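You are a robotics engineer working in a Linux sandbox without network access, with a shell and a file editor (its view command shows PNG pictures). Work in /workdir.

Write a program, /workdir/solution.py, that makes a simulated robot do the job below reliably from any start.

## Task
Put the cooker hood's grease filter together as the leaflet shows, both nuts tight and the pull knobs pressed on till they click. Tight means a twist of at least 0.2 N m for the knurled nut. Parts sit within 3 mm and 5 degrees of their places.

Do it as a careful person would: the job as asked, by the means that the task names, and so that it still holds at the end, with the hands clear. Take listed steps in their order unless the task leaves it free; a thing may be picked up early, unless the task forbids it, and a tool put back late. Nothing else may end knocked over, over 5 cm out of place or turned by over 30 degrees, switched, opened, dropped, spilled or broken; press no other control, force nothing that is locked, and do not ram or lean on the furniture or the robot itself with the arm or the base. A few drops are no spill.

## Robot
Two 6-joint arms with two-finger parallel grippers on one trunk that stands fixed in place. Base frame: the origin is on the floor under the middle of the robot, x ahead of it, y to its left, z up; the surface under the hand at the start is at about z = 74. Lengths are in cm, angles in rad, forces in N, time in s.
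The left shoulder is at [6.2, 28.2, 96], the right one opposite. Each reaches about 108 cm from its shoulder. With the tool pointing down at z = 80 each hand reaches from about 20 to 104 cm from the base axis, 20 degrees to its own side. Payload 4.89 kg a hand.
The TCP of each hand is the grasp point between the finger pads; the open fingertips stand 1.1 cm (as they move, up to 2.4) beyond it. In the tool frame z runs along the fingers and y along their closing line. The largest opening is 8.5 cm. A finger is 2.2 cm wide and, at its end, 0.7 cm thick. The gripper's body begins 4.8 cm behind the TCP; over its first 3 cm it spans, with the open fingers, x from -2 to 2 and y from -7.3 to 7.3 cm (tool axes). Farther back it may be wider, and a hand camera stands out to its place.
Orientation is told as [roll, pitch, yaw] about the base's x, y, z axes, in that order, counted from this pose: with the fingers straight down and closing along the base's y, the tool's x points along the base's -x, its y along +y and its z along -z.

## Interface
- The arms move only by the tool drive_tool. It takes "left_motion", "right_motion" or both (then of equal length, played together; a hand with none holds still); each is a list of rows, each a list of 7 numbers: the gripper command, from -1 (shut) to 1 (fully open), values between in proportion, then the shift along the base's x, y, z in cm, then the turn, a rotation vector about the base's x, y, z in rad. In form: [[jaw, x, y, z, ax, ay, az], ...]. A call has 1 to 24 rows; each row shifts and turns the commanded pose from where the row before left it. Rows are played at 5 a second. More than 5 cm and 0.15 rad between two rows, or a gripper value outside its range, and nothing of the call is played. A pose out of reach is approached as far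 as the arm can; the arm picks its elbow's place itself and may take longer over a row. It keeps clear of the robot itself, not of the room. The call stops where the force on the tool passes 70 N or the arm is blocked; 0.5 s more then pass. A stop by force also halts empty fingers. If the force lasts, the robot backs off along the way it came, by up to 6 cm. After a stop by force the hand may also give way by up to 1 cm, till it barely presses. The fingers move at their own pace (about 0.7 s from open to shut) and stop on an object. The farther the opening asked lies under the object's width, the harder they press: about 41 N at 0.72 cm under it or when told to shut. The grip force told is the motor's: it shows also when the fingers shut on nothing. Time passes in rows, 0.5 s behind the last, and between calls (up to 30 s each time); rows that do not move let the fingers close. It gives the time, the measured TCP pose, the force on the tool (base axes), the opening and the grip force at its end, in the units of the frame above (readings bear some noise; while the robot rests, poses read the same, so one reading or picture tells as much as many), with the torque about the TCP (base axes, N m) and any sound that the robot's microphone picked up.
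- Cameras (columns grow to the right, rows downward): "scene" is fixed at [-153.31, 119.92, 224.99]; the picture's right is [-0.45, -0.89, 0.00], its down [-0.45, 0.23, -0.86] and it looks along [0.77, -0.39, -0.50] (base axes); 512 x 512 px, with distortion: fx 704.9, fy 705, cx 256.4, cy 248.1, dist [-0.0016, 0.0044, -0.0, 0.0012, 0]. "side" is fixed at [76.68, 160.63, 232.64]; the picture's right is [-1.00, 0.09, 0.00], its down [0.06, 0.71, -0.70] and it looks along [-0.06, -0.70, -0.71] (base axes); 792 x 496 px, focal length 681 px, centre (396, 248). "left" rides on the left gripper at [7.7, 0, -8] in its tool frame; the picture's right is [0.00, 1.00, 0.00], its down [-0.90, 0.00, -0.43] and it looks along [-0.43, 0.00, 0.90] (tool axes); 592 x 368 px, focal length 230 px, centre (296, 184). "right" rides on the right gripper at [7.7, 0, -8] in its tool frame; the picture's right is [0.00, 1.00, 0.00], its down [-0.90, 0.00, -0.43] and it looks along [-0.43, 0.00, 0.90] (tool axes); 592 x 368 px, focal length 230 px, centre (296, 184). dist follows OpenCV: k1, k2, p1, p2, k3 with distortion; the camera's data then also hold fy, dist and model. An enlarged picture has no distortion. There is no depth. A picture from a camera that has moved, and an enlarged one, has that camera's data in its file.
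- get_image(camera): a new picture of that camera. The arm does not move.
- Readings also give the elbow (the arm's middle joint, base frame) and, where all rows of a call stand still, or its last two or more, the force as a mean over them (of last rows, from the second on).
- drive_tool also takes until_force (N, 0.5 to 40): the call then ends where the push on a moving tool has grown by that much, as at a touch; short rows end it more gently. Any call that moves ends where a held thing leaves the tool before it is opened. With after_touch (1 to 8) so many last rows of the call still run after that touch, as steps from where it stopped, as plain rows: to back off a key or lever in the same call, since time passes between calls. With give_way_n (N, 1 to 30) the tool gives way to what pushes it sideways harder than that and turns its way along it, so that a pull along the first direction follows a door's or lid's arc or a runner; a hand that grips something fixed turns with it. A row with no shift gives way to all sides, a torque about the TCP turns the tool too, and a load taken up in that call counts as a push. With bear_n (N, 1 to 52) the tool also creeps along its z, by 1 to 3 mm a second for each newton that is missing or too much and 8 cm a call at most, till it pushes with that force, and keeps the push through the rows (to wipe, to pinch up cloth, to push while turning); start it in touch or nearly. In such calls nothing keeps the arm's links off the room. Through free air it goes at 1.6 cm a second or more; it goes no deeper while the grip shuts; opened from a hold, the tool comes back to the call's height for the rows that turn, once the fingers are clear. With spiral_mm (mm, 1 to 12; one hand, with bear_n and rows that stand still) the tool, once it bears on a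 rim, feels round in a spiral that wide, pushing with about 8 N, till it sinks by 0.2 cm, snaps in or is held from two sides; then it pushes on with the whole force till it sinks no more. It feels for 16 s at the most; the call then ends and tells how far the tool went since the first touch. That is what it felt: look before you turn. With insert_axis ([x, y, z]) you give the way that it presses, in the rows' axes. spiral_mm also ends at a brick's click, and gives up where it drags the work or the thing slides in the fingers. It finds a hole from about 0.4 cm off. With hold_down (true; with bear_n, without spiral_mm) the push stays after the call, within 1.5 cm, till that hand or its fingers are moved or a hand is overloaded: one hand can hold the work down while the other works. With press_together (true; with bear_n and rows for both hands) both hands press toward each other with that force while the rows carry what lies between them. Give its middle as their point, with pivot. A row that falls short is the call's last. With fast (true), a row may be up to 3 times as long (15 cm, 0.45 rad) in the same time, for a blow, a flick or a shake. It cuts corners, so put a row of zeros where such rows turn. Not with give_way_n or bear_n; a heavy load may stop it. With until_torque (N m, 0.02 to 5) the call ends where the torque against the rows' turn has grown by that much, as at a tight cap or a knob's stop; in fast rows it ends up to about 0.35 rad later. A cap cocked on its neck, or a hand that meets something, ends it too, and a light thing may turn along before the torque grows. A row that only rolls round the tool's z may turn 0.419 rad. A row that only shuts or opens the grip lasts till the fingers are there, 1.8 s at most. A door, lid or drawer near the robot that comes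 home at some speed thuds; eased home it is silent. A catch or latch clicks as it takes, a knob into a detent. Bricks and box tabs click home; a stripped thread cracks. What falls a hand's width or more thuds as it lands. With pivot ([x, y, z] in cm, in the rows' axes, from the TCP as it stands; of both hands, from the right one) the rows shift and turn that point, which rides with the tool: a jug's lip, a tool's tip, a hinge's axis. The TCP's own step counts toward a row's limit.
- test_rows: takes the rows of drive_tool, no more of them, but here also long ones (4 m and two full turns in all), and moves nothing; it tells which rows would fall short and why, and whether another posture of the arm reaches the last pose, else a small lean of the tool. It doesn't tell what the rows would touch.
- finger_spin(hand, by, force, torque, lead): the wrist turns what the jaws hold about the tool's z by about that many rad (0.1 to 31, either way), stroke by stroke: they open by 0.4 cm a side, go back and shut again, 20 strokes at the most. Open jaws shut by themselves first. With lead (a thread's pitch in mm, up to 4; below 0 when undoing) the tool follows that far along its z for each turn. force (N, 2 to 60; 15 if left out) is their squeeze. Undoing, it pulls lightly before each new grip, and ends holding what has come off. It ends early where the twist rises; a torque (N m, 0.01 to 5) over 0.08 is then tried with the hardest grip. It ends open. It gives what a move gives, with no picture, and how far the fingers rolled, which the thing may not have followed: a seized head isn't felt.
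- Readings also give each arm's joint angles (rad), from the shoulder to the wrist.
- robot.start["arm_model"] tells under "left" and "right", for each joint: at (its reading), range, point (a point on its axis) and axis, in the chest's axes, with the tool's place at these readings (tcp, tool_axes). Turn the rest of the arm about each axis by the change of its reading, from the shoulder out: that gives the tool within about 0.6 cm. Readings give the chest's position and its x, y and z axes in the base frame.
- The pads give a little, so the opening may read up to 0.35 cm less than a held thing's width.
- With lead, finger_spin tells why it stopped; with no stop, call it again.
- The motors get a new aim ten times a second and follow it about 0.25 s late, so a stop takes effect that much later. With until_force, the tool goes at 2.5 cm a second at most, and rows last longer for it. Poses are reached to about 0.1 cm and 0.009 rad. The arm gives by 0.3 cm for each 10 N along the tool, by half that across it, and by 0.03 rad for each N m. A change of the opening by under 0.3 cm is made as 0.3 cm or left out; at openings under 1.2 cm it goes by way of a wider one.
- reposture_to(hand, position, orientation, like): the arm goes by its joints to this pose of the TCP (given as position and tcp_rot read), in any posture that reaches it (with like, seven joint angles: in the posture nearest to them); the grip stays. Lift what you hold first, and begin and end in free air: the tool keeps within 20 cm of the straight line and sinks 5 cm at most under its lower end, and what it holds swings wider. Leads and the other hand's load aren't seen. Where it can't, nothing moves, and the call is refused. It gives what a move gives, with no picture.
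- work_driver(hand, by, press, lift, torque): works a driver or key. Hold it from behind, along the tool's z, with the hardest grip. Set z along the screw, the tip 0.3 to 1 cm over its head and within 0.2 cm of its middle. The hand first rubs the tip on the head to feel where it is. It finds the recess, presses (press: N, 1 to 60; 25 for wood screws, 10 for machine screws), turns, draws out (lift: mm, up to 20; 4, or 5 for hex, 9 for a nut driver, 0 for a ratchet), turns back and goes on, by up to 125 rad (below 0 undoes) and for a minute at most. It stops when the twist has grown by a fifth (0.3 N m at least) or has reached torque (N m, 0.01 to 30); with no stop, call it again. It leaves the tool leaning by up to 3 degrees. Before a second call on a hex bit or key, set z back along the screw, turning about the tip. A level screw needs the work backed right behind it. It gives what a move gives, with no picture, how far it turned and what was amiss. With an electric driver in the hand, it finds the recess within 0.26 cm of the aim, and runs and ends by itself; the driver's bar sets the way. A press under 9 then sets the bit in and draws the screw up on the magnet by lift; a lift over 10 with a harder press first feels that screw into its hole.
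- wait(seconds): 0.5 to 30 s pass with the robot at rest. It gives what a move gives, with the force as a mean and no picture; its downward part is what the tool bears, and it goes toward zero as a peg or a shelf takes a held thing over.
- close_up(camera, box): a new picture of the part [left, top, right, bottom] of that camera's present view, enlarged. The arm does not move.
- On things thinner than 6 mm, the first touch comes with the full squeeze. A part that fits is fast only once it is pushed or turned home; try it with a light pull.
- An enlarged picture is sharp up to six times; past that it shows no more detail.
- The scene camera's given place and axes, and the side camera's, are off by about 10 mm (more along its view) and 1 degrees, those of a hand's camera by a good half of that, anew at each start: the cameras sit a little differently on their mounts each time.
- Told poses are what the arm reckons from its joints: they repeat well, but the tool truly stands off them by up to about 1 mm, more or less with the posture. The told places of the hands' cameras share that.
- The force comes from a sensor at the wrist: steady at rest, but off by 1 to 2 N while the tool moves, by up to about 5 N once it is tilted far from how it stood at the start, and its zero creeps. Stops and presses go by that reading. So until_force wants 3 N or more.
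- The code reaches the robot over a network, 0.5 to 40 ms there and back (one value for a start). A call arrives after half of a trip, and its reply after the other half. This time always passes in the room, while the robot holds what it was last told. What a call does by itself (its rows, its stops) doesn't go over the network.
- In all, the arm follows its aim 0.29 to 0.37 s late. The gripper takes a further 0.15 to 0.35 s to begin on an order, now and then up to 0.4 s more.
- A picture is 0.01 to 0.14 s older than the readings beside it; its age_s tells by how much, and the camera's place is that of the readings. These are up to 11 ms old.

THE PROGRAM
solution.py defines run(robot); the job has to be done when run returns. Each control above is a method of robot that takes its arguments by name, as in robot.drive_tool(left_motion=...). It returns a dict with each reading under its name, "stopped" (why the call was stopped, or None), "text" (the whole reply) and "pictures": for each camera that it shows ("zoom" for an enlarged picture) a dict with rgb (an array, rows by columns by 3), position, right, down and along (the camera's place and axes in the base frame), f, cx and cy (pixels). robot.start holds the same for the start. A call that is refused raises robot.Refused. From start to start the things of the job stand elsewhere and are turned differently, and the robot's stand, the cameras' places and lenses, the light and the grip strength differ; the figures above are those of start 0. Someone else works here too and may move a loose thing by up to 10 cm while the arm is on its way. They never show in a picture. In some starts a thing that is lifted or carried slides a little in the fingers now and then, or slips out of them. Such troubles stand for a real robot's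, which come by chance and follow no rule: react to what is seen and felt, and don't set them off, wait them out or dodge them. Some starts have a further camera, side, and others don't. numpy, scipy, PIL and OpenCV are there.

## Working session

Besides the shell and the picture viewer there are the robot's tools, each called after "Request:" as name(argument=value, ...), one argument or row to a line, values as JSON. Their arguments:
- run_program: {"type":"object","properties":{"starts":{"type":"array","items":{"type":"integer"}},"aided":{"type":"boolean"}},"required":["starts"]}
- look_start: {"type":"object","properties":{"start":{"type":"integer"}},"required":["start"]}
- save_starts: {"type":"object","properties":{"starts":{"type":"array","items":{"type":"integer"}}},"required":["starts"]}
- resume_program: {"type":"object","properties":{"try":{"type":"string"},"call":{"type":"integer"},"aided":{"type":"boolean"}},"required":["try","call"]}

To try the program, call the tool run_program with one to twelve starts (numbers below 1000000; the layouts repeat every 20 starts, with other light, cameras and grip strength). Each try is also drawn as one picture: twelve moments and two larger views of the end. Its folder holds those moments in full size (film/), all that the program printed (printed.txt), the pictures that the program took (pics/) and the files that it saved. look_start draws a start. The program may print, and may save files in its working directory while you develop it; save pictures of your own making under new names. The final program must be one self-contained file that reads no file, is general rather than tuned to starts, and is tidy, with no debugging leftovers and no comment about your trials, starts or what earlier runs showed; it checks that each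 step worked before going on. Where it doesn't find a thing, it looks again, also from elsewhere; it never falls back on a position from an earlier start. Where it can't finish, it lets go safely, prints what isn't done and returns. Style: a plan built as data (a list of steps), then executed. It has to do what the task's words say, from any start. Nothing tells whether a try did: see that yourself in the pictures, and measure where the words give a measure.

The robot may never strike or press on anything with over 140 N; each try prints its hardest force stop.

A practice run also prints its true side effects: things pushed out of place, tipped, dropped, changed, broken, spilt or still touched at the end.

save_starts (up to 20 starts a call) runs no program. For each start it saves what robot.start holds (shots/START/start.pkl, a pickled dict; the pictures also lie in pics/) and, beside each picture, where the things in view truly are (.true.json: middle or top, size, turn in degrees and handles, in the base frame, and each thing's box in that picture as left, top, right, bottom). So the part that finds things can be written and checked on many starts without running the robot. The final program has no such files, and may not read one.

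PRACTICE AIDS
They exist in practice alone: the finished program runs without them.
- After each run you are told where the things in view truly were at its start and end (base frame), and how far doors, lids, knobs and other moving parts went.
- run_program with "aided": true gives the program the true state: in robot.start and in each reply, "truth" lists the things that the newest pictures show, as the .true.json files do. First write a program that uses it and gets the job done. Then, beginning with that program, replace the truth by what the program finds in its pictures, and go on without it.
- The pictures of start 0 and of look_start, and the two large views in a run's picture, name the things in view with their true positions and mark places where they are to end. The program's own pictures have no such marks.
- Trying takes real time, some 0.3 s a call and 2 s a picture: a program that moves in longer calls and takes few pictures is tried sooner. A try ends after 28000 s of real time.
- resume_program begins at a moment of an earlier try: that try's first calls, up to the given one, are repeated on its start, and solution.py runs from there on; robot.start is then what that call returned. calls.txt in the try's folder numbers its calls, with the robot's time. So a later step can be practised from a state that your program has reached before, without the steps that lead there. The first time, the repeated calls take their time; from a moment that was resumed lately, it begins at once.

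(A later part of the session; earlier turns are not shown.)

```bash
cd /workdir; ls; wc -l src/*; cat src/d_job.py
```

```text
bench.py
build.py
dev.txt
devlib.py
dump.py
explib.py
hook.py
lg.sh
m1.py
m2.py
m3.py
m4.py
measure.py
mkcases.py
mont.py
neg.py
pics
refit.py
rep.py
runs
sheet.py
shots
show.py
solution.py
src
start0
stats.py
t1.py
t10.py
t11.py
t12.py
t13.py
t14.py
t15.py
t16.py
t2.py
t3.py
t4.py
t5.py
t6.py
t7.py
t8.py
t9.py
tmp
unused.py
  244 src/a_geometry.py
  450 src/b_vision.py
  211 src/c_arms.py
  623 src/d_job.py
 1528 total


# ------------------------------------------------------------------------------------------- plan

@dataclass(frozen=True, eq=False)
class Step:
    name: str
    kind: Kind
    seat: np.ndarray                    # the part's final pose in the frame's axes
    gate: float                         # height over the table at which it first meets its guides
    finish: str = "lay_in"              # the Job method that makes it fast and checks it
    shift: float = 0.0                  # grip that far from its middle, to keep clear of the studs
    adds: bool = True                   # whether it adds a part or goes back to one that is in


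def make_plan():
    """The leaflet's steps in their order. The nuts go down evenly, or the bar would rock."""
    plan = [Step(f"trough at {y:+d}", TROUGH, pose(y=y, z=0.4), 2.3, shift=3.2 * (abs(y) == 10))
            for y in (10, 6, 2, -2, -6, -10)]
    plan += [Step(f"baffle at {y:+d}", BAFFLE, pose(y=y, z=1.1), 2.3) for y in (-8, -4, 0, 4, 8)]
    plan += [Step("clamp bar", BAR, pose(z=2.5, yaw=np.pi / 2), STUD_TOP)]
    first, second = (pose(y=y, z=3.5) for y in (-STUD_Y, STUD_Y))
    plan += [Step("first nut on", NUT, first, STUD_TOP, "run_down"),
             Step("second nut tight", NUT, second, STUD_TOP, "screw_tight"),
             Step("first nut tight", NUT, first, STUD_TOP, "screw_tight", adds=False)]
    plan += [Step(f"knob at {y:+.0f}", KNOB, pose(y=y, z=3.5), 2.5 + PIN_TOP, "press_home")
             for y in (-PIN_X, PIN_X)]
    return plan


# -------------------------------------------------------------------------------------------- job

LOOKOUT = 32.0                          # height over the table for surveys; clears the leaflet
LOOKOUTS = [[(48, 30), (66, 30), (82, 30)], [(42, 8), (62, 8), (78, 12), (72, 55), (46, 55)]]
VIEWPOINTS = [(-1.2, 0.45), (-1.2, 0.85), (0.0, 0.85), (0.0, 0.45), (0.0, 0.15), (1.0, 0.5),
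              (0.5, 0.85), (0.0, 1.1), (-0.6, 1.0), (-0.6, 0.65)]       # yaw and lean; six are used
CARRY = 6.5                             # height of a carried part over the table; clears the studs
SNUG, TIGHT = 0.12, 0.26                # N m: a nut is down; it is tight, with a margin
ATTEMPTS = 6


class Job:
    def __init__(self, robot, plan):
        self.robot, self.plan = robot, plan
        self.hands = [Hand(robot, "left"), Hand(robot, "right")]
        self.top = self.frame = self.leaflet = None
        self.loose = []                 # (kind, pose) of the parts that are still to go in
        self.done = []
        self.tries = 0                  # at putting parts right since the last step was done

    # ---- what is where

    @property
    def table(self):
        return np.mean([hand.table for hand in self.hands])

    def assembled(self):
        parts = [(step.kind.shape, self.frame @ step.seat) for step in self.done if step.adds]
        return [(FRAME.shape, self.frame)] + parts

    def obstacles(self, but=None):
        return ([(LEAFLET.shape, self.leaflet)] + self.assembled()
                + [(kind.shape, at) for kind, at in self.loose if at is not but])

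    def missing(self):
        """The kinds of the parts whose places are not known, the longest first."""
        wanted = [step.kind for step in self.plan if step.adds and step not in self.done]
        for kind, _ in self.loose:
            wanted.remove(kind)
        return sorted(wanted, key=lambda kind: -kind.length)

    def forget(self, part):
        self.loose = [(kind, at) for kind, at in self.loose if at is not part]

    def nearest_hands(self, *poses):
        return sorted(self.hands, key=lambda hand: max(norm(at[:2, 3] - hand.shoulder) for at in poses))

    def lies_ready(self, kind, at):
        """Whether a part lies the right way up on the bare table."""
        return (tilt(at) < 0.1 and abs(at[2, 3] - self.frame[2, 3]) < 0.4
                and not covers(FRAME, self.frame, placed(at, kind.shape.points)).any())

    def sits_in(self, step, at):
        """Whether a part lies on the step's seat or, if it is a round one, is threaded over it."""
        x, y, z, roll, pitch, yaw = numbers(inverse(self.frame @ step.seat) @ at)
        if step.kind.round:
            return np.hypot(x, y) < 0.3 and np.hypot(roll, pitch) < 0.25 and z < step.gate - 3.7
        ends = step.kind.length / 2 * np.abs([pitch, np.sin(yaw)])
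        return max(abs(x), abs(y) + ends[1], abs(z) + ends[0], 2.5 * abs(roll)) < 0.3

    # ---- looking

    def lookouts(self):
        """Pictures of the table from above; each further batch adds some from other places."""
        views = []
        for stations in LOOKOUTS:
            for hand in self.hands:
                self.use(hand)
                self.rise(hand, LOOKOUT)
                for x, y in stations:
                    station = pose(x, hand.side * y, hand.table + LOOKOUT)
                    if hand.reaches(station):
                        hand.move(station)
                        views.append((hand, hand.look()))
            yield views

    def survey(self):
        """Find the frame, the leaflet and the parts as they are laid out."""
        for taken in self.lookouts():
            views = [view for _, view in taken]
            self.frame = next(iter(find(views, FRAME, self.table)), None)
            if self.frame is None:
                continue
            for hand in self.hands:
                if not hand.calibrated:
                    self.calibrate(hand)
            for hand, view in taken:
                view.correct(hand.correction)
            self.leaflet = next(iter(find(views, LEAFLET, self.table, [(FRAME, self.frame)])), None)
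            if self.leaflet is None:
                continue
            self.loose = []
            for kind in dict.fromkeys(self.missing()):
                known = [(FRAME, self.frame), (LEAFLET, self.leaflet)] + self.loose
                found = find(views, kind, self.table, known)
                self.loose += [(kind, at) for at in found[:self.missing().count(kind)]]
            if not self.missing():
                break
        if self.frame is None or self.leaflet is None:
            raise Trouble("the frame or the leaflet is not in sight")
        self.seek(views)

    def look_around(self, hand, centre, half_length, half_width):
        """Enlarged pictures of a place from several sides."""
        self.use(hand)
        self.rise(hand, 20)
        hand.open_to(8.5)
        mount = inverse(hand.pose) @ hand.look().told
        slant = np.arcsin(mount[0, 2])
        rim = centre + [(x * half_length, y * half_width, 0) for x in (-1, 1) for y in (-1, 1)]
        views = []
        for yaw, lean in VIEWPOINTS:
            if len(views) == 6:
                break
            target = pose(*centre, pitch=slant - lean, yaw=hand.side * yaw)
            target = target @ pose(*(-mount[:3, 3] - 27 * mount[:3, 2])) @ pose(x=1.0)
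            clear = self.leaflet is None or room(hand_bodies(target, 8.5), self.obstacles()[:1]) > 2.5
            if clear and hand.reaches(target):
                with suppress(OutOfReach):
                    if self.leaflet is None:
                        hand.move(target)
                    else:
                        self.travel(hand, target)
                    views.append(hand.look_closely(rim)[1])
        return views

    def calibrate(self, hand):
        """Learn from views of the frame how the hand's camera truly sits."""
        views = self.look_around(hand, self.frame[:3, 3], 11.0, 16.5)
        correction, frame, worst = calibrate(views, self.frame)
        if len(views) < 3 or worst > 0.3:
            raise Trouble(f"the {hand.name} camera's views of the frame do not agree")
        hand.correction, hand.table, hand.calibrated = correction, frame[2, 3], True
        self.frame = frame

    def locate_frame(self, hand, views, blockers):
        """Refresh the frame's pose from a hand's pictures; returns whether they show it there."""
        x, y, _, _, _, yaw = numbers(self.frame)
        frame, support = fit(views, FRAME.shape, pose(x, y, hand.table, yaw=yaw),
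                             lying_spans(FRAME, 0.5), (0, 0, 0.05, 0, 0, 0),
                             blockers + self.assembled()[1:])
        if support > 0.25:
            self.frame = frame
        return support > 0.25

    def examine(self, kind, place):
        """Look closely for a part that lies anyhow near a place; returns whether it is there."""
        centre, size = pose(*place[:2], self.table + 1.5), min(kind.length / 2 + NEAR, 14)
        hand = self.nearest_hands(centre)[0]
        views = self.look_around(hand, centre[:3, 3], size, size)
        if len(views) < 2:
            return False
        if distance(centre, self.frame) < 15:
            self.locate_frame(hand, views, [])
        at = Stray(views, kind, self.obstacles(), self.top).pinpoint(place)
        if at is not None:
            self.loose.append((kind, at))
        return at is not None

    def suspects(self, kind, views):
        """Where a part may be: where it left a hand, where the views seem to show it, or in the frame."""
        yield from [hand.parted.pop(kind) for hand in self.hands if kind in hand.parted]
        stray = Stray(views, kind, self.obstacles(), self.top)
        yield from (placed(at, kind.middle) for at in stray.search(self.top.low, self.top.high, 80000)[:3])
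        yield from placed(self.frame, [(0, y, 0) for y in (-10, 0, 10)])

    def seek(self, views):
        """Search for the parts whose places are not known."""
        self.top = TableTop(views, self.table)
        for kind in self.missing():
            for place in self.suspects(kind, views):
                if self.examine(kind, place):
                    break

    def take_stock(self):
        """After a mishap: free the hands, see what is still where it was, and seek the rest."""
        self.let_go()
        *_, taken = self.lookouts()
        views = [view for _, view in taken]
        if not self.locate_frame(self.hands[0], views, []):
            frames = find(views, FRAME, self.table)
            if not frames:
                raise Trouble("the frame is not in sight")
            self.frame = frames[0]
        sightings = [(kind, *fit(views, kind.shape, at, lying_spans(kind, 0.4)))
                     for kind, at in self.loose if self.lies_ready(kind, at)]
        self.loose = [(kind, at) for kind, at, support in sightings if support > 0.3]
        self.seek(views)

    # ---- getting about

    def rise(self, hand, height):
        """Lift a hand to a height over the table; once over the parts, draw the arm in a little."""
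        here = hand.pose
        lift = hand.table + height - here[2, 3]
        if lift > 0.3:
            straight = np.clip(hand.table + 10 - here[2, 3], 0, lift)
            inward = (hand.shoulder - here[:2, 3]) * 0.005 * (lift - straight)
            hand.move(raised(here, straight), pose(*inward, lift) @ here, stride=2.5)

    def park(self, hand):
        rest = pose(44, hand.side * 48, hand.table + LOOKOUT)
        if distance(hand.pose, rest) > 1:
            self.rise(hand, LOOKOUT)
            hand.move(rest)

    def use(self, hand):
        for other in self.hands:
            if other is not hand:
                self.park(other)

    def travel(self, hand, target):
        """Go to a pose over the parts, round the leaflet if it is in the way."""
        def bodies(at):
            load = [(hand.holding.shape, at @ hand.grip)] if hand.holding else []
            return hand_bodies(at, hand.gap) + load

        def between(*path):
            stops = [numbers(at) for at in path]
            return [pose(*(a + share * (b - a))) for a, b in zip(stops, stops[1:])
                    for share in np.linspace(0, 1, 12)]

        leaflet, *things = self.obstacles()
        floor = max(placed(at, shape.extent)[:, 2].max() for shape, at in things) + CARRY - STUD_TOP
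        hang = max(at[2, 3] - lowest(*body) for at in between(hand.pose, target) for body in bodies(at))
        start, end = (raised(at, max(floor + hang - at[2, 3], 0)) for at in (hand.pose, target))
        for detour in (0, 5, 10, 16, 24):
            away = pose(*(-detour * self.leaflet[:3, 0]))
            path = [start, away @ start, away @ end, end]
            rooms = [room(bodies(at), [leaflet]) for at in between(*path)]
            if min(rooms) > min(2.0, rooms[0] - 0.3, rooms[-1] - 0.3):
                hand.move(*path, target, stride=3.5)
                return
        raise OutOfReach("the leaflet is in the way")

    # ---- taking a part

    def opening(self, hand, part, grasp, width):
        """How far the fingers may open at a grasp; None where they have no room."""
        for opening in (width + 1.6, width + 0.9, width + 0.45):
            if hand_lowest(grasp, opening) > hand.table + 0.1:
                clearance = room(hand_bodies(grasp, opening), self.obstacles(but=part))
                if clearance > min(0.3, (opening - width) / 4):
                    return opening
        return None

    def close_on(self, hand, kind, part, grip, width):
        hand.open_to(0)
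        if not width - 0.45 < hand.gap < width + 0.2:
            raise Trouble(f"the fingers did not close on the {kind.name}")
        hand.holding, hand.grip, hand.heard = kind, grip, ""
        self.forget(part)

    def pick(self, hand, kind, part, grasp, grip, opening):
        """Take an upright part from above, looking at it again on the way down."""
        around = [(x, y, kind.top) for x in (-1, 1) for y in (-1, 1)] * np.array(
            [min(kind.length, 16) / 2 + 1, kind.width / 2 + 1, 1])

        def sight(views, reach):
            seen, support = fit(views, kind.shape, at, lying_spans(kind, reach))
            if support < 0.25:
                raise Trouble(f"the {kind.name} is not where it was")
            return seen

        at = grasp @ grip
        hand.open_to(opening)
        self.travel(hand, raised(grasp, 6.0))
        at = sight([hand.look()], 1.0)
        hand.move(raised(at @ inverse(grip), 4.0))
        if hand.feel(at @ inverse(grip), stride=0.4):
            raise Trouble(f"the fingers met something on the way to the {kind.name}")
        at = sight(hand.look_closely(placed(at, around)), 0.4)
        hand.move(at @ inverse(grip))
        self.close_on(hand, kind, part, grip, kind.width)
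        x, _, z, *_ = numbers(inverse(hand.pose) @ at)
        hand.grip = pose(x, 0, z)

    def fetch(self, step, parts):
        """Take one of the parts with a hand that can also put it in; returns that hand, if any can."""
< truncated lines 362-372 >
...goal = self.goal(step, grip, grasp)
                        if hand.reaches(raised(grasp, 7), grasp, raised(goal, 5), goal):
                            self.pick(hand, kind, part, grasp, grip, opening)
                            return hand
        return None

    def regrip(self, step, part):
        """Take hold of a round part that is threaded over the step's seat; returns the hand."""
        kind, grip = step.kind, plain_grip(step.kind, 0)
        for hand in self.nearest_hands(part):
            self.use(hand)
            grasp = pose(*part[:3, 3], yaw=numbers(self.goal(step, grip, hand.pose))[5]) @ inverse(grip)
            if hand.reaches(raised(grasp, 7), grasp):
                self.pick(hand, kind, part, grasp, grip, kind.width + 1.6)
                return hand
        raise OutOfReach(f"no hand reaches the {kind.name}")

    def rearrange(self, kind, part):
        """Take a part as it lies and put it on the bare table, as nearly upright as can be."""
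        grips = leaning_grips(kind, part, self.tries)
        self.tries += 1
        for hand in self.nearest_hands(part):
            self.use(hand)
            options = ((grip, width, self.opening(hand, part, part @ inverse(grip), width))
                       for grip, width in grips)
            for grip, width, opening in itertools.islice((one for one in options if one[2]), 150):
                grasp = part @ inverse(grip)
                if hand.reaches(raised(grasp, 7), grasp):
                    hand.open_to(opening)
                    self.travel(hand, grasp @ pose(z=4.0))
                    if hand.feel(grasp, stride=0.3):
                        raise Trouble(f"the fingers met something on the way to the {kind.name}")
                    self.close_on(hand, kind, part, grip, width)
                    hand.move(raised(hand.pose, 3.0), stride=0.6)
                    return self.set_down(hand)
        return self.drag(kind, part)

    def drag(self, kind, part):
        """Press the fingertips on a part that they cannot get round, and draw it into the open."""
        hand, others = self.nearest_hands(part)[0], self.obstacles(but=part)

        def freedom(way):
            moved = [pose(*(step * way)) @ part for step in (1, 2, 3)]
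            return (sum(min(room([(kind.shape, at)], others), 2.0) for at in moved)
                    + min(self.top.inside(placed(moved[-1], kind.shape.extent)).min(), 3.0))

        way = max((np.array([np.cos(turn), np.sin(turn)]) for turn in np.arange(12) * np.pi / 6), key=freedom)
        middle, yaw = placed(part, kind.middle), (numbers(part)[5] + np.pi / 2) % np.pi - np.pi / 2
        gap = 1.5 if abs(part[2, 2]) > 0.8 else 0.0     # on a channel's walls, not between them
        touch = pose(*middle[:2], middle[2] + fingertip(gap), yaw=yaw)
        self.use(hand)
        hand.open_to(gap)
        self.travel(hand, raised(touch, 3.0))
        self.forget(part)
        if not hand.feel(raised(touch, -0.3)):
            raise Trouble(f"the {kind.name} is not where it was")
        hand.play(hand.still(5) + hand.rows([pose(*(3 * way)) @ hand.aim], 0.25, 0.1), bear_n=6.0)
        hand.move(raised(hand.pose, 4.5), stride=0.8)
        return middle + (*(3 * way), 0)

    def spots(self, hand, standing):
        """Where on the bare table the held part can be stood, and where it will then fall flat."""
        kind, rise = hand.holding, standing[2, 0]
        margin = 1.2 if tilt(standing) < 0.15 else 3.0
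        slide = np.sign(rise) * kind.length / 2 * (1 - np.sqrt(1 - min(rise ** 2, 1)))
        places = sorted(itertools.product(*map(np.arange, self.top.low, self.top.high, (2.5, 2.5))),
                        key=lambda xy: max(norm(xy - other.shoulder) for other in self.hands))
        for xy, turn in itertools.product(places, (0, 1, -1, -2 * hand.side, 2 * hand.side)):
            at = pose(*xy, hand.table, yaw=turn * np.pi / 4) @ standing
            flat = pose(*xy, hand.table, yaw=np.arctan2(at[1, 0], at[0, 0]))
            fallen = flat @ pose(x=slide)
            if (self.top.inside(placed(fallen, kind.shape.extent)).min() > (9.0 if kind.round else 5.0)
                    and not covers(FRAME, self.frame, fallen[:3, 3])
                    and not covers(LEAFLET, self.leaflet, fallen[:3, 3])
                    and room([(kind.shape, flat), (kind.shape, fallen)], self.obstacles()) > margin
                    and room(hand_bodies(fallen @ inverse(plain_grip(kind, 0)), kind.width + 1.6)
                             + hand_bodies(at @ inverse(hand.grip), hand.gap + 1.0), self.obstacles()) > 1.2):
                yield at, fallen

    def set_down(self, hand):
        """Put the held part on the bare table; returns about where it is then."""
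        kind, tried = hand.holding, []
        for at, fallen in itertools.islice(self.spots(hand, stance(kind, hand.grip, hand.gap)), 300):
            target = at @ inverse(hand.grip)
            if all(distance(at, other) > 8 for other in tried) and hand.reaches(raised(target, 7), target):
                self.travel(hand, raised(target, 3.5))
                hand.feel(raised(target, -0.15))
                if hand.pose[2, 3] < target[2, 3] + 0.8:
                    self.release(hand, 1.0)
                    return fallen[:3, 3]
                tried.append(at)
        raise Trouble(f"there is no room to lay the {kind.name} down")

    def put_right(self, kind, part):
        """Make a part lie better, and find it again."""
        if not self.examine(kind, self.rearrange(kind, part)):
            raise Trouble(f"the {kind.name} is not where it was put")

    # ---- putting it in

    def goal(self, step, grip, near):
        """The hand's pose with the part on its seat."""
        poses = [self.frame @ step.seat @ pose(yaw=turn) @ inverse(grip) for turn in (0, np.pi)]
        return min(poses, key=lambda at: abs(numbers(at)[5] - 0.1 * numbers(near)[5]))

    def look_at_load(self, hand):
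        """Pictures of the held part's near end and of what lies below it."""
        kind = hand.holding
        nearest = max(-kind.length / 2, -9.0 - hand.grip[0, 3])
        return hand.look_closely(placed(hand.pose @ hand.grip, [
            (x, y, z) for x in (nearest - 1, min(nearest + 6, kind.length / 2 + 1))
            for y in (-2.5, 2.5) for z in (-2.0, kind.top)]))

    def measure_grip(self, hand):
        """See how the part sits in the fingers now, and the frame below it."""
        kind, views = hand.holding, self.look_at_load(hand)
        held, support = fit(views, kind.shape, hand.pose @ hand.grip,
                            (0.7, 0, 0.7, 0, 0 if kind.round else 0.12, 0),
                            (0, 0.1, 0, 0.01, 0.02, 0 if kind.round else 0.01))
        if support < 0.15:
            raise Trouble(f"the {kind.name} is not seen in the fingers")
        hand.grip = inverse(hand.pose) @ held
        if not self.locate_frame(hand, views, [(kind.shape, held)]):
            raise Trouble("the frame is not where it was")

    def insert(self, hand, step):
        """Line the held part up over its seat, both as seen by the same camera, and lower it."""
        kind = step.kind

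        def over(height, x=0.0):
            return raised(self.goal(step, hand.grip, hand.pose) @ pose(x=x), height - step.seat[2, 3])

        def is_in():
            height = (hand.pose @ hand.grip)[2, 3] - self.frame[2, 3]
            return height < (step.gate - 0.6 if kind.round else step.seat[2, 3] + 0.3)

        for dither in (0.0, 0.0, 0.07, -0.07, 0.14, -0.14):
            self.travel(hand, over(CARRY, -4.0))
            self.measure_grip(hand)
            self.travel(hand, over(step.gate + 0.5))
            self.locate_frame(hand, self.look_at_load(hand), [(kind.shape, hand.pose @ hand.grip)])
            hand.settle(over(step.gate + 0.5, dither))
            above = hand.aim
            below = raised(above, step.seat[2, 3] - step.gate - 1.0)
            touched = hand.feel(below, stride=0.15)
            if kind.round and not is_in():
                touched = hand.feel(below, stride=0.1, force=7.0)
            if kind.round and not is_in():
                hand.play(hand.still(5), bear_n=10.0, spiral_mm=3.0)
            if touched and is_in():
                return
            hand.move(raised(above, 0.8), stride=1.0)
        raise Trouble(f"the {kind.name} does not go in")

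    def release(self, hand, slack=0.4):
        kind = hand.part_with()
        hand.open_to(min(hand.gap, kind.width) + slack)
        hand.move(hand.pose @ pose(z=4.5), stride=0.8)

    def check(self, hand, step):
        """See from the side that the part lies on its seat; look from further places if in doubt."""
        kind = step.kind
        hand.open_to(8.5)
        aside = 0.0 if kind.round or kind is BAR else 7.0
        for x, y in ((-2.0, aside), (-5.0, aside + 4.0), (0.0, aside + 6.0)):
            hand.move(self.frame @ pose(x, step.seat[1, 3] + y * hand.side, 13.0))
            views = hand.look_closely(placed(self.frame @ step.seat, kind.shape.extent))
            self.locate_frame(hand, views, [(kind.shape, self.frame @ step.seat)])
            seat = self.frame @ step.seat
            spans = (0, 0, 0.8, 0, 0 if kind.round else 1 / kind.length, 0)
            at, support = fit(views, kind.shape, seat, spans, blockers=self.assembled())
            off = norm(placed(at, kind.shape.points) - placed(seat, kind.shape.points), axis=1).max()
            if support > 0.3 and off < 0.4:
                return
        raise Trouble(f"the {kind.name} does not lie on its seat")

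    def lay_in(self, hand, step):
        self.release(hand)
        self.check(hand, step)

    def screw(self, hand, twist):
        """Turn a nut down till it resists with a twist; the fingers end open."""
        for _ in range(6):
            hand.call("finger_spin", hand=hand.name, by=31.0, lead=1.0, torque=twist)
            if hand.reading["stopped"]:
                return
        raise Trouble("the nut does not run down")

    def run_down(self, hand, step):
        """Screw a nut down, then ease it so that the bar can settle level under the other one."""
        self.screw(hand, SNUG)
        hand.call("finger_spin", hand=hand.name, by=-5.0, lead=-1.0, torque=1.0)
        self.release(hand, 1.0)
        self.check(hand, step)

    def screw_tight(self, hand, step):
        """Screw a nut down, feel that it bears the twist, and turn on as far as the fingers can."""
        for _ in range(3):
            self.screw(hand, TIGHT)
            hand.open_to(step.kind.width + 1.2)
            hand.move(pose(*hand.pose[:3, 3], yaw=0.6))
            hand.open_to(0)
            if hand.play(hand.rows([hand.aim @ pose(yaw=-0.6)], 1.0, 0.05), until_torque=TIGHT):
                hand.play(hand.rows([hand.aim @ pose(yaw=-0.8)], 1.0, 0.07))
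                self.release(hand, 1.0)
                return self.check(hand, step)
        raise Trouble("the nut does not come tight")

    def press_home(self, hand, step):
        """Let go of the knob and press on its top with the closed fingertips till it clicks."""
        top = hand.pose @ hand.grip @ pose(z=KNOB_TOP + fingertip(0))
        self.release(hand)
        hand.open_to(0)
        for _ in range(3):
            hand.move(pose(*top[:2, 3], top[2, 3] + 0.6, yaw=numbers(hand.pose)[5]), stride=1.0)
            hand.play(hand.still(20), bear_n=52.0)
            hand.move(raised(hand.pose, 4.5), stride=0.8)
            if "snap" in hand.heard or "click" in hand.heard:
                return
        raise Trouble(f"the {step.kind.name} does not click")

    def bring(self, step):
        """Get a part onto the step's seat, after putting right any part that lies askew.

        Returns the hand that holds it there, or None if it has dropped into its place for good.
        """
        for _ in range(6):
            parts = sorted((at for kind, at in self.loose if kind is step.kind),
                           key=lambda at: distance(at, self.frame))
            seated = [at for at in parts if self.sits_in(step, at)]
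            askew = [(kind, at) for kind, at in self.loose
                     if not self.lies_ready(kind, at) and not any(at is one for one in seated)]
            if askew:
                self.put_right(*askew[0])
            elif seated:
                hand = self.regrip(step, seated[0]) if step.kind.round else None
                self.forget(seated[0])
                return hand
            elif not parts:
                raise Trouble(f"no {step.kind.name} is in sight")
            elif hand := self.fetch(step, parts):
                self.insert(hand, step)
                return hand
            else:
                self.put_right(step.kind, parts[0])
        raise Trouble(f"no {step.kind.name} can be brought to its place")

    def perform(self, step):
        hand = self.bring(step) if step.adds else self.regrip(step, self.frame @ step.seat)
        if hand:
            try:
                getattr(self, step.finish)(hand, step)
            finally:
                if hand.holding:        # what may be fast on the frame must not be carried off
                    self.release(hand)
        self.done.append(step)
        self.tries = 0
        for hand in self.hands:
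            hand.parted.pop(step.kind, None)

    def let_go(self):
        """Free the hands without dropping anything."""
        for hand in self.hands:
            if hand.holding:
                try:
                    self.set_down(hand)
                except Trouble as trouble:
                    print(trouble)
            if hand.holding:
                height = lowest(hand.holding.shape, hand.pose @ hand.grip) - hand.table
                hand.feel(raised(hand.pose, -height - 0.5))
                self.release(hand)
            if hand.jaw < -0.9:
                hand.open_to(hand.gap + 1.0)
            self.rise(hand, 12)

    def withdraw(self):
        self.let_go()
        for hand in self.hands:
            self.park(hand)


def persist(robot, name, action, recover):
    """Try an action several times, recovering in between; returns whether it worked."""
    for attempt in range(ATTEMPTS):
        try:
            if attempt:
                recover()
            action()
            return True
        except (Trouble, robot.Refused) as trouble:
            print(f"{name}: {trouble}")
    return False


def run(robot):
    job = Job(robot, make_plan())
    if persist(robot, "survey", job.survey, job.let_go):
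        for step in job.plan:
            if not persist(robot, step.name, lambda: job.perform(step), job.take_stock):
                break
    persist(robot, "withdrawing", job.withdraw, job.let_go)
    left = [step.name for step in job.plan if step not in job.done]
    print("Not done: " + ", ".join(left) if left else "The filter is assembled.")
```

```bash
cd /workdir; cat src/a_geometry.py; cat build.py
```

```text
"""Put the cooker hood's grease filter together as its leaflet shows.

Every thing is described by a small edge model. The hand cameras are calibrated on the frame, the
models are fitted to their pictures, and each part is lined up with its seat in one and the same
picture before it is lowered. Lengths are in cm, angles in rad, poses are 4 x 4 matrices.
"""
import itertools
from contextlib import suppress
from dataclasses import dataclass
from functools import cached_property, lru_cache

import cv2
import numpy as np
from scipy import ndimage
from scipy.optimize import least_squares
from scipy.spatial import ConvexHull
from scipy.spatial.transform import Rotation


class Trouble(Exception):
    """A step did not work as expected."""


class OutOfReach(Trouble):
    """A hand cannot get to a pose."""


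# ------------------------------------------------------------------------------------------ poses

inverse = np.linalg.inv
norm = np.linalg.norm


def pose(x=0.0, y=0.0, z=0.0, roll=0.0, pitch=0.0, yaw=0.0):
    matrix = np.eye(4)
    matrix[:3, :3] = Rotation.from_euler("xyz", [roll, pitch, yaw]).as_matrix()
    matrix[:3, 3] = x, y, z
    return matrix


def numbers(matrix):
    """The x, y, z, roll, pitch and yaw of a pose."""
    roll, yaw = np.arctan2(matrix[2, 1], matrix[2, 2]), np.arctan2(matrix[1, 0], matrix[0, 0])
    return np.r_[matrix[:3, 3], roll, np.arcsin(np.clip(-matrix[2, 0], -1, 1)), yaw]


def placed(matrix, points):
    return np.asarray(points, float) @ matrix[:3, :3].T + matrix[:3, 3]


def raised(matrix, height):
    return pose(z=height) @ matrix


def distance(first, second):
    return norm(first[:2, 3] - second[:2, 3])


def tilt(matrix):
    """The angle between a pose's z and the vertical."""
    return np.arccos(np.clip(matrix[..., 2, 2], -1, 1))


# ----------------------------------------------------------------------------------------- shapes

def prism(section, axis, start, end):
    """Corners and edges of a polygon drawn out along an axis."""
    count = len(section)
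    near, far = (np.insert(np.array(section, float), axis, at, axis=1) for at in (start, end))
    edges = [(ring[i], ring[(i + 1) % count]) for ring in (near, far) for i in range(count)]
    return np.vstack([near, far]), edges + list(zip(near, far))


def box(x0, x1, y0, y1, z0, z1):
    return prism([(x0, y0), (x1, y0), (x1, y1), (x0, y1)], 2, z0, z1)


def turned(x, y, *profile):
    """Corners and edges of a round body with the given (radius, height) rings."""
    count = 48 if profile[0][0] > 0.5 else 16
    angles = np.linspace(0, 2 * np.pi, count, endpoint=False)
    rings = [np.c_[x + r * np.cos(angles), y + r * np.sin(angles), np.full(count, z)]
             for r, z in profile]
    return np.vstack(rings), [(ring[i - 1], ring[i]) for ring in rings for i in range(count)]


def outline(body):
    """The edges of a body without its bulk."""
    return None, body[1]


def bulk(body):
    """The bulk of a body without its edges."""
    return body[0], []


class Shape:
    """Convex bodies, and points along the edges that a camera may see."""

    def __init__(self, bodies, density=3.0):
        self.corners = [corners for corners, _ in bodies if corners is not None]
        self.hulls = [np.unique(ConvexHull(c).equations.round(5), axis=0) for c in self.corners]
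        points, pieces = [], []
        for start, end in itertools.chain(*(edges for _, edges in bodies)):
            count = max(1, round(density * np.sqrt(norm(end - start))))
            points += [start + (end - start) * (i + 0.5) / count for i in range(count)]
            pieces += [(end - start) / count] * count
        self.points, self.pieces = np.reshape(points, (-1, 3)), np.reshape(pieces, (-1, 3))
        self.tangents = self.pieces / norm(self.pieces, axis=1, keepdims=True)
        self.extent = np.vstack(self.corners)
        self.radius = norm(self.extent, axis=1).max()

    def hides(self, points, eye):
        """Which points (in the shape's axes) it hides from an eye."""
        hidden = np.zeros(len(points), bool)
        for hull in self.hulls:
            outside = points @ hull[:, :3].T + hull[:, 3] + 0.012
            slope = (eye - points) @ hull[:, :3].T + 1e-12
            share = -outside / slope
            enter = np.where(slope < 0, share, 0).max(axis=1).clip(0)
            leave = np.where(slope > 0, share, 1).min(axis=1).clip(None, 1)
            hidden |= enter < leave
        return hidden

    def clearance(self, points):
        """How far the nearest of the points (in the shape's axes) stays outside it, at least."""
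        return min((points @ hull[:, :3].T + hull[:, 3]).max(axis=1).min() for hull in self.hulls)


def channel(half, upturned):
    """A U-section along x with bevelled corners."""
    side = [(1.34, 0.0), (1.4, 0.06), (1.4, 1.4), (1.2, 1.4), (1.2, 0.2)]
    web, wall = [side[0], side[1], (1.4, 0.2)], [side[1], side[2], side[3], (1.2, 0.06)]

    def mirrored(points):
        return [(-y, z) for y, z in reversed(points)]

    def drawn(section):
        return prism([(y, 1.4 - z if upturned else z) for y, z in section], 0, -half, half)

    bodies = [bulk(drawn(section)) for section in (web + mirrored(web), wall, mirrored(wall))]
    return Shape([outline(drawn(side + mirrored(side)))] + bodies, density=7.0)


def frame_shape():
    def tooth(y, foot, shoulder, crown, top, x0, x1):
        return prism([(y - foot, 0), (y + foot, 0), (y + foot, shoulder), (y + crown, top),
                      (y - crown, top), (y - foot, shoulder)], 0, x0, x1)

    bodies = []
    for s in (-1, 1):
        wall = [(s * 8.08, 0), (s * 8.48, 0), (s * 8.48, 2.01), (s * 8.27, 2.01), (s * 8.08, 1.8)]
        bodies += [box(s * 5.64, s * 8.48, -14.58, 14.58, 0, 0.37),
                   box(-5.64, 5.64, s * 12.52, s * 14.58, 0, 0.37),
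                   prism(wall, 1, -14.58, 14.58),
                   box(-1.16, 1.16, s * 12.52, s * 14.58, 0, 2.42),
                   turned(0, s * STUD_Y, (0.3, 2.42), (0.2, STUD_TOP))]
        for y in range(-12, 13, 4):
            bodies.append(tooth(y, 0.525, 1.22, 0.295, 1.57, s * 5.82, s * 7.09))
            bodies.append(tooth(y, 1.12, 1.99, 0.84, 2.3, s * 7.09, s * 7.94) if abs(y) < 12
                          else box(s * 7.09, s * 7.94, y - 1.07, y + 1.07, 0, 1.53))
    return Shape(bodies, density=3.5)


def bar_shape():
    pins = [turned(s * PIN_X, 0, (0.4, 1.0), (0.4, 1.87), (0.24, PIN_TOP)) for s in (-1, 1)]
    holes = [outline(turned(s * STUD_Y, 0, (0.37, 1.0))) for s in (-1, 1)]
    return Shape([box(-14.6, 14.6, -1.1, 1.1, 0, 1.0)] + pins + holes, density=6.0)


def nut_shape():
    rings = [(0.33, 0), (0.8, 0), (1.3, 0.42), (1.3, 1.25), (1.16, 1.4), (0.33, 1.4)]
    bodies = [turned(0, 0, (0.8, 0), (0.8, 0.3)), turned(0, 0, (0.8, 0.25), *rings[2:5])]
    return Shape([outline(turned(0, 0, *rings))] + [bulk(body) for body in bodies])


def knob_shape():
    return Shape([turned(0, 0, (1.4, 1.5), (1.4, 2.5), (1.11, KNOB_TOP)), turned(0, 0, (0.9, 0), (0.9, 1.5))])


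def fingertip(gap):
    """How far the fingertips stand beyond the TCP at an opening."""
    return np.sqrt(5.715 ** 2 - (gap / 2 - 0.55) ** 2) - 3.28


@lru_cache(maxsize=None)
def gripper_shape(gap):
    """The hand about its TCP, with z up, y along the closing line and the camera towards -x."""
    half, tip = gap / 2, -fingertip(gap)
    bodies = [box(-2.0, 2.0, -3.0, 3.0, 4.8, 7.0), box(-3.8, 3.8, -4.3, 4.3, 7.0, 15.0),
              box(3.8, 5.6, -1.5, 1.5, 8.6, 12.0), turned(0, 0, (4.6, 15.0), (5.5, 30.0))]
    for s in (-1, 1):
        knuckle = [(half, tip + 3.8), (half + 1.3, tip + 3.0), (half + 3.1, tip + 4.4),
                   (half + 3.1, tip + 5.4), (half, tip + 5.4)]
        inner = [(half, tip + 4.2), (half + 1.3, tip + 4.2), (2.2, 7.5), (0.6, 7.5)]
        outer = [(half + 1.8, tip + 4.5), (half + 3.1, tip + 4.4), (6.9, 6.8), (6.9, 8.0), (4.0, 8.0)]
        bodies += [box(-1.1, 1.1, s * half, s * (half + 0.7), tip, tip + 3.8),
                   box(-1.1, 1.1, s * half, s * (half + 1.25), tip + 1.0, tip + 3.8),
                   *(prism([(s * y, z) for y, z in section], 0, -thick, thick)
                     for section, thick in ((knuckle, 1.3), (inner, 2.0), (outer, 1.4)))]
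    return Shape([bulk(body) for body in bodies])


TABLE = 74.0                            # roughly; the calibration measures it
STUD_Y, STUD_TOP = 13.5, 4.9            # in the frame's axes
PIN_X, PIN_TOP = 6.0, 2.0               # in the bar's axes
KNOB_TOP = 2.8
CAMERA_CASE = Shape([bulk(box(-9.8, -3.8, -2.5, 2.5, 7.0, 12.0))])


@dataclass(frozen=True, eq=False)
class Kind:
    name: str
    shape: Shape
    length: float
    width: float
    top: float                          # height of its body's upper face
    thickness: float = 1.4              # of its body, without pins or neck
    pinch: float = 0.0                  # height of the fingertips over its underside when gripped
    black: bool = False

    @property
    def round(self):
        return self.length == self.width

    @property
    def face(self):
        """The height at which it seems to lie when seen from above; a trough is hollow."""
        return self.top - 0.3 * (self is TROUGH)

    @property
    def middle(self):
        """The middle of its bulk, without pins or neck."""
        return np.array([0, 0, self.top - self.thickness / 2])


FRAME = Kind("frame", frame_shape(), 17.0, 29.2, 1.2)
TROUGH = Kind("trough", channel(7.0, False), 14.0, 2.8, 1.4, pinch=0.75)
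BAFFLE = Kind("baffle", channel(8.0, True), 16.0, 2.8, 1.4, pinch=0.7, black=True)
BAR = Kind("bar", bar_shape(), 29.2, 2.2, 1.0, 1.0, pinch=0.25)
NUT = Kind("nut", nut_shape(), 2.6, 2.6, 1.4, pinch=0.4)
KNOB = Kind("knob", knob_shape(), 2.8, 2.8, 2.7, pinch=1.0, black=True)
LEAFLET = Kind("leaflet", Shape([prism([(-1.2, 0), (13.1, 26.5), (17.8, 0)], 1, -21.0, 21.0)],
                                density=8.0), 2.4, 42.0, 0.0)
"""build.py final | build.py "{'drop':0.5,'quiet':1}" """
import glob,sys
s=''.join(open(f).read() for f in sorted(glob.glob('/workdir/src/[a-z]_*.py')))
if 'final' not in sys.argv: s+=open('/workdir/hook.py').read().replace('__CFG__',sys.argv[1] if len(sys.argv)>1 else '{}')
compile(s,'solution.py','exec'); open('/workdir/solution.py','w').write(s); print(len(s.split('\n')),'lines')
```

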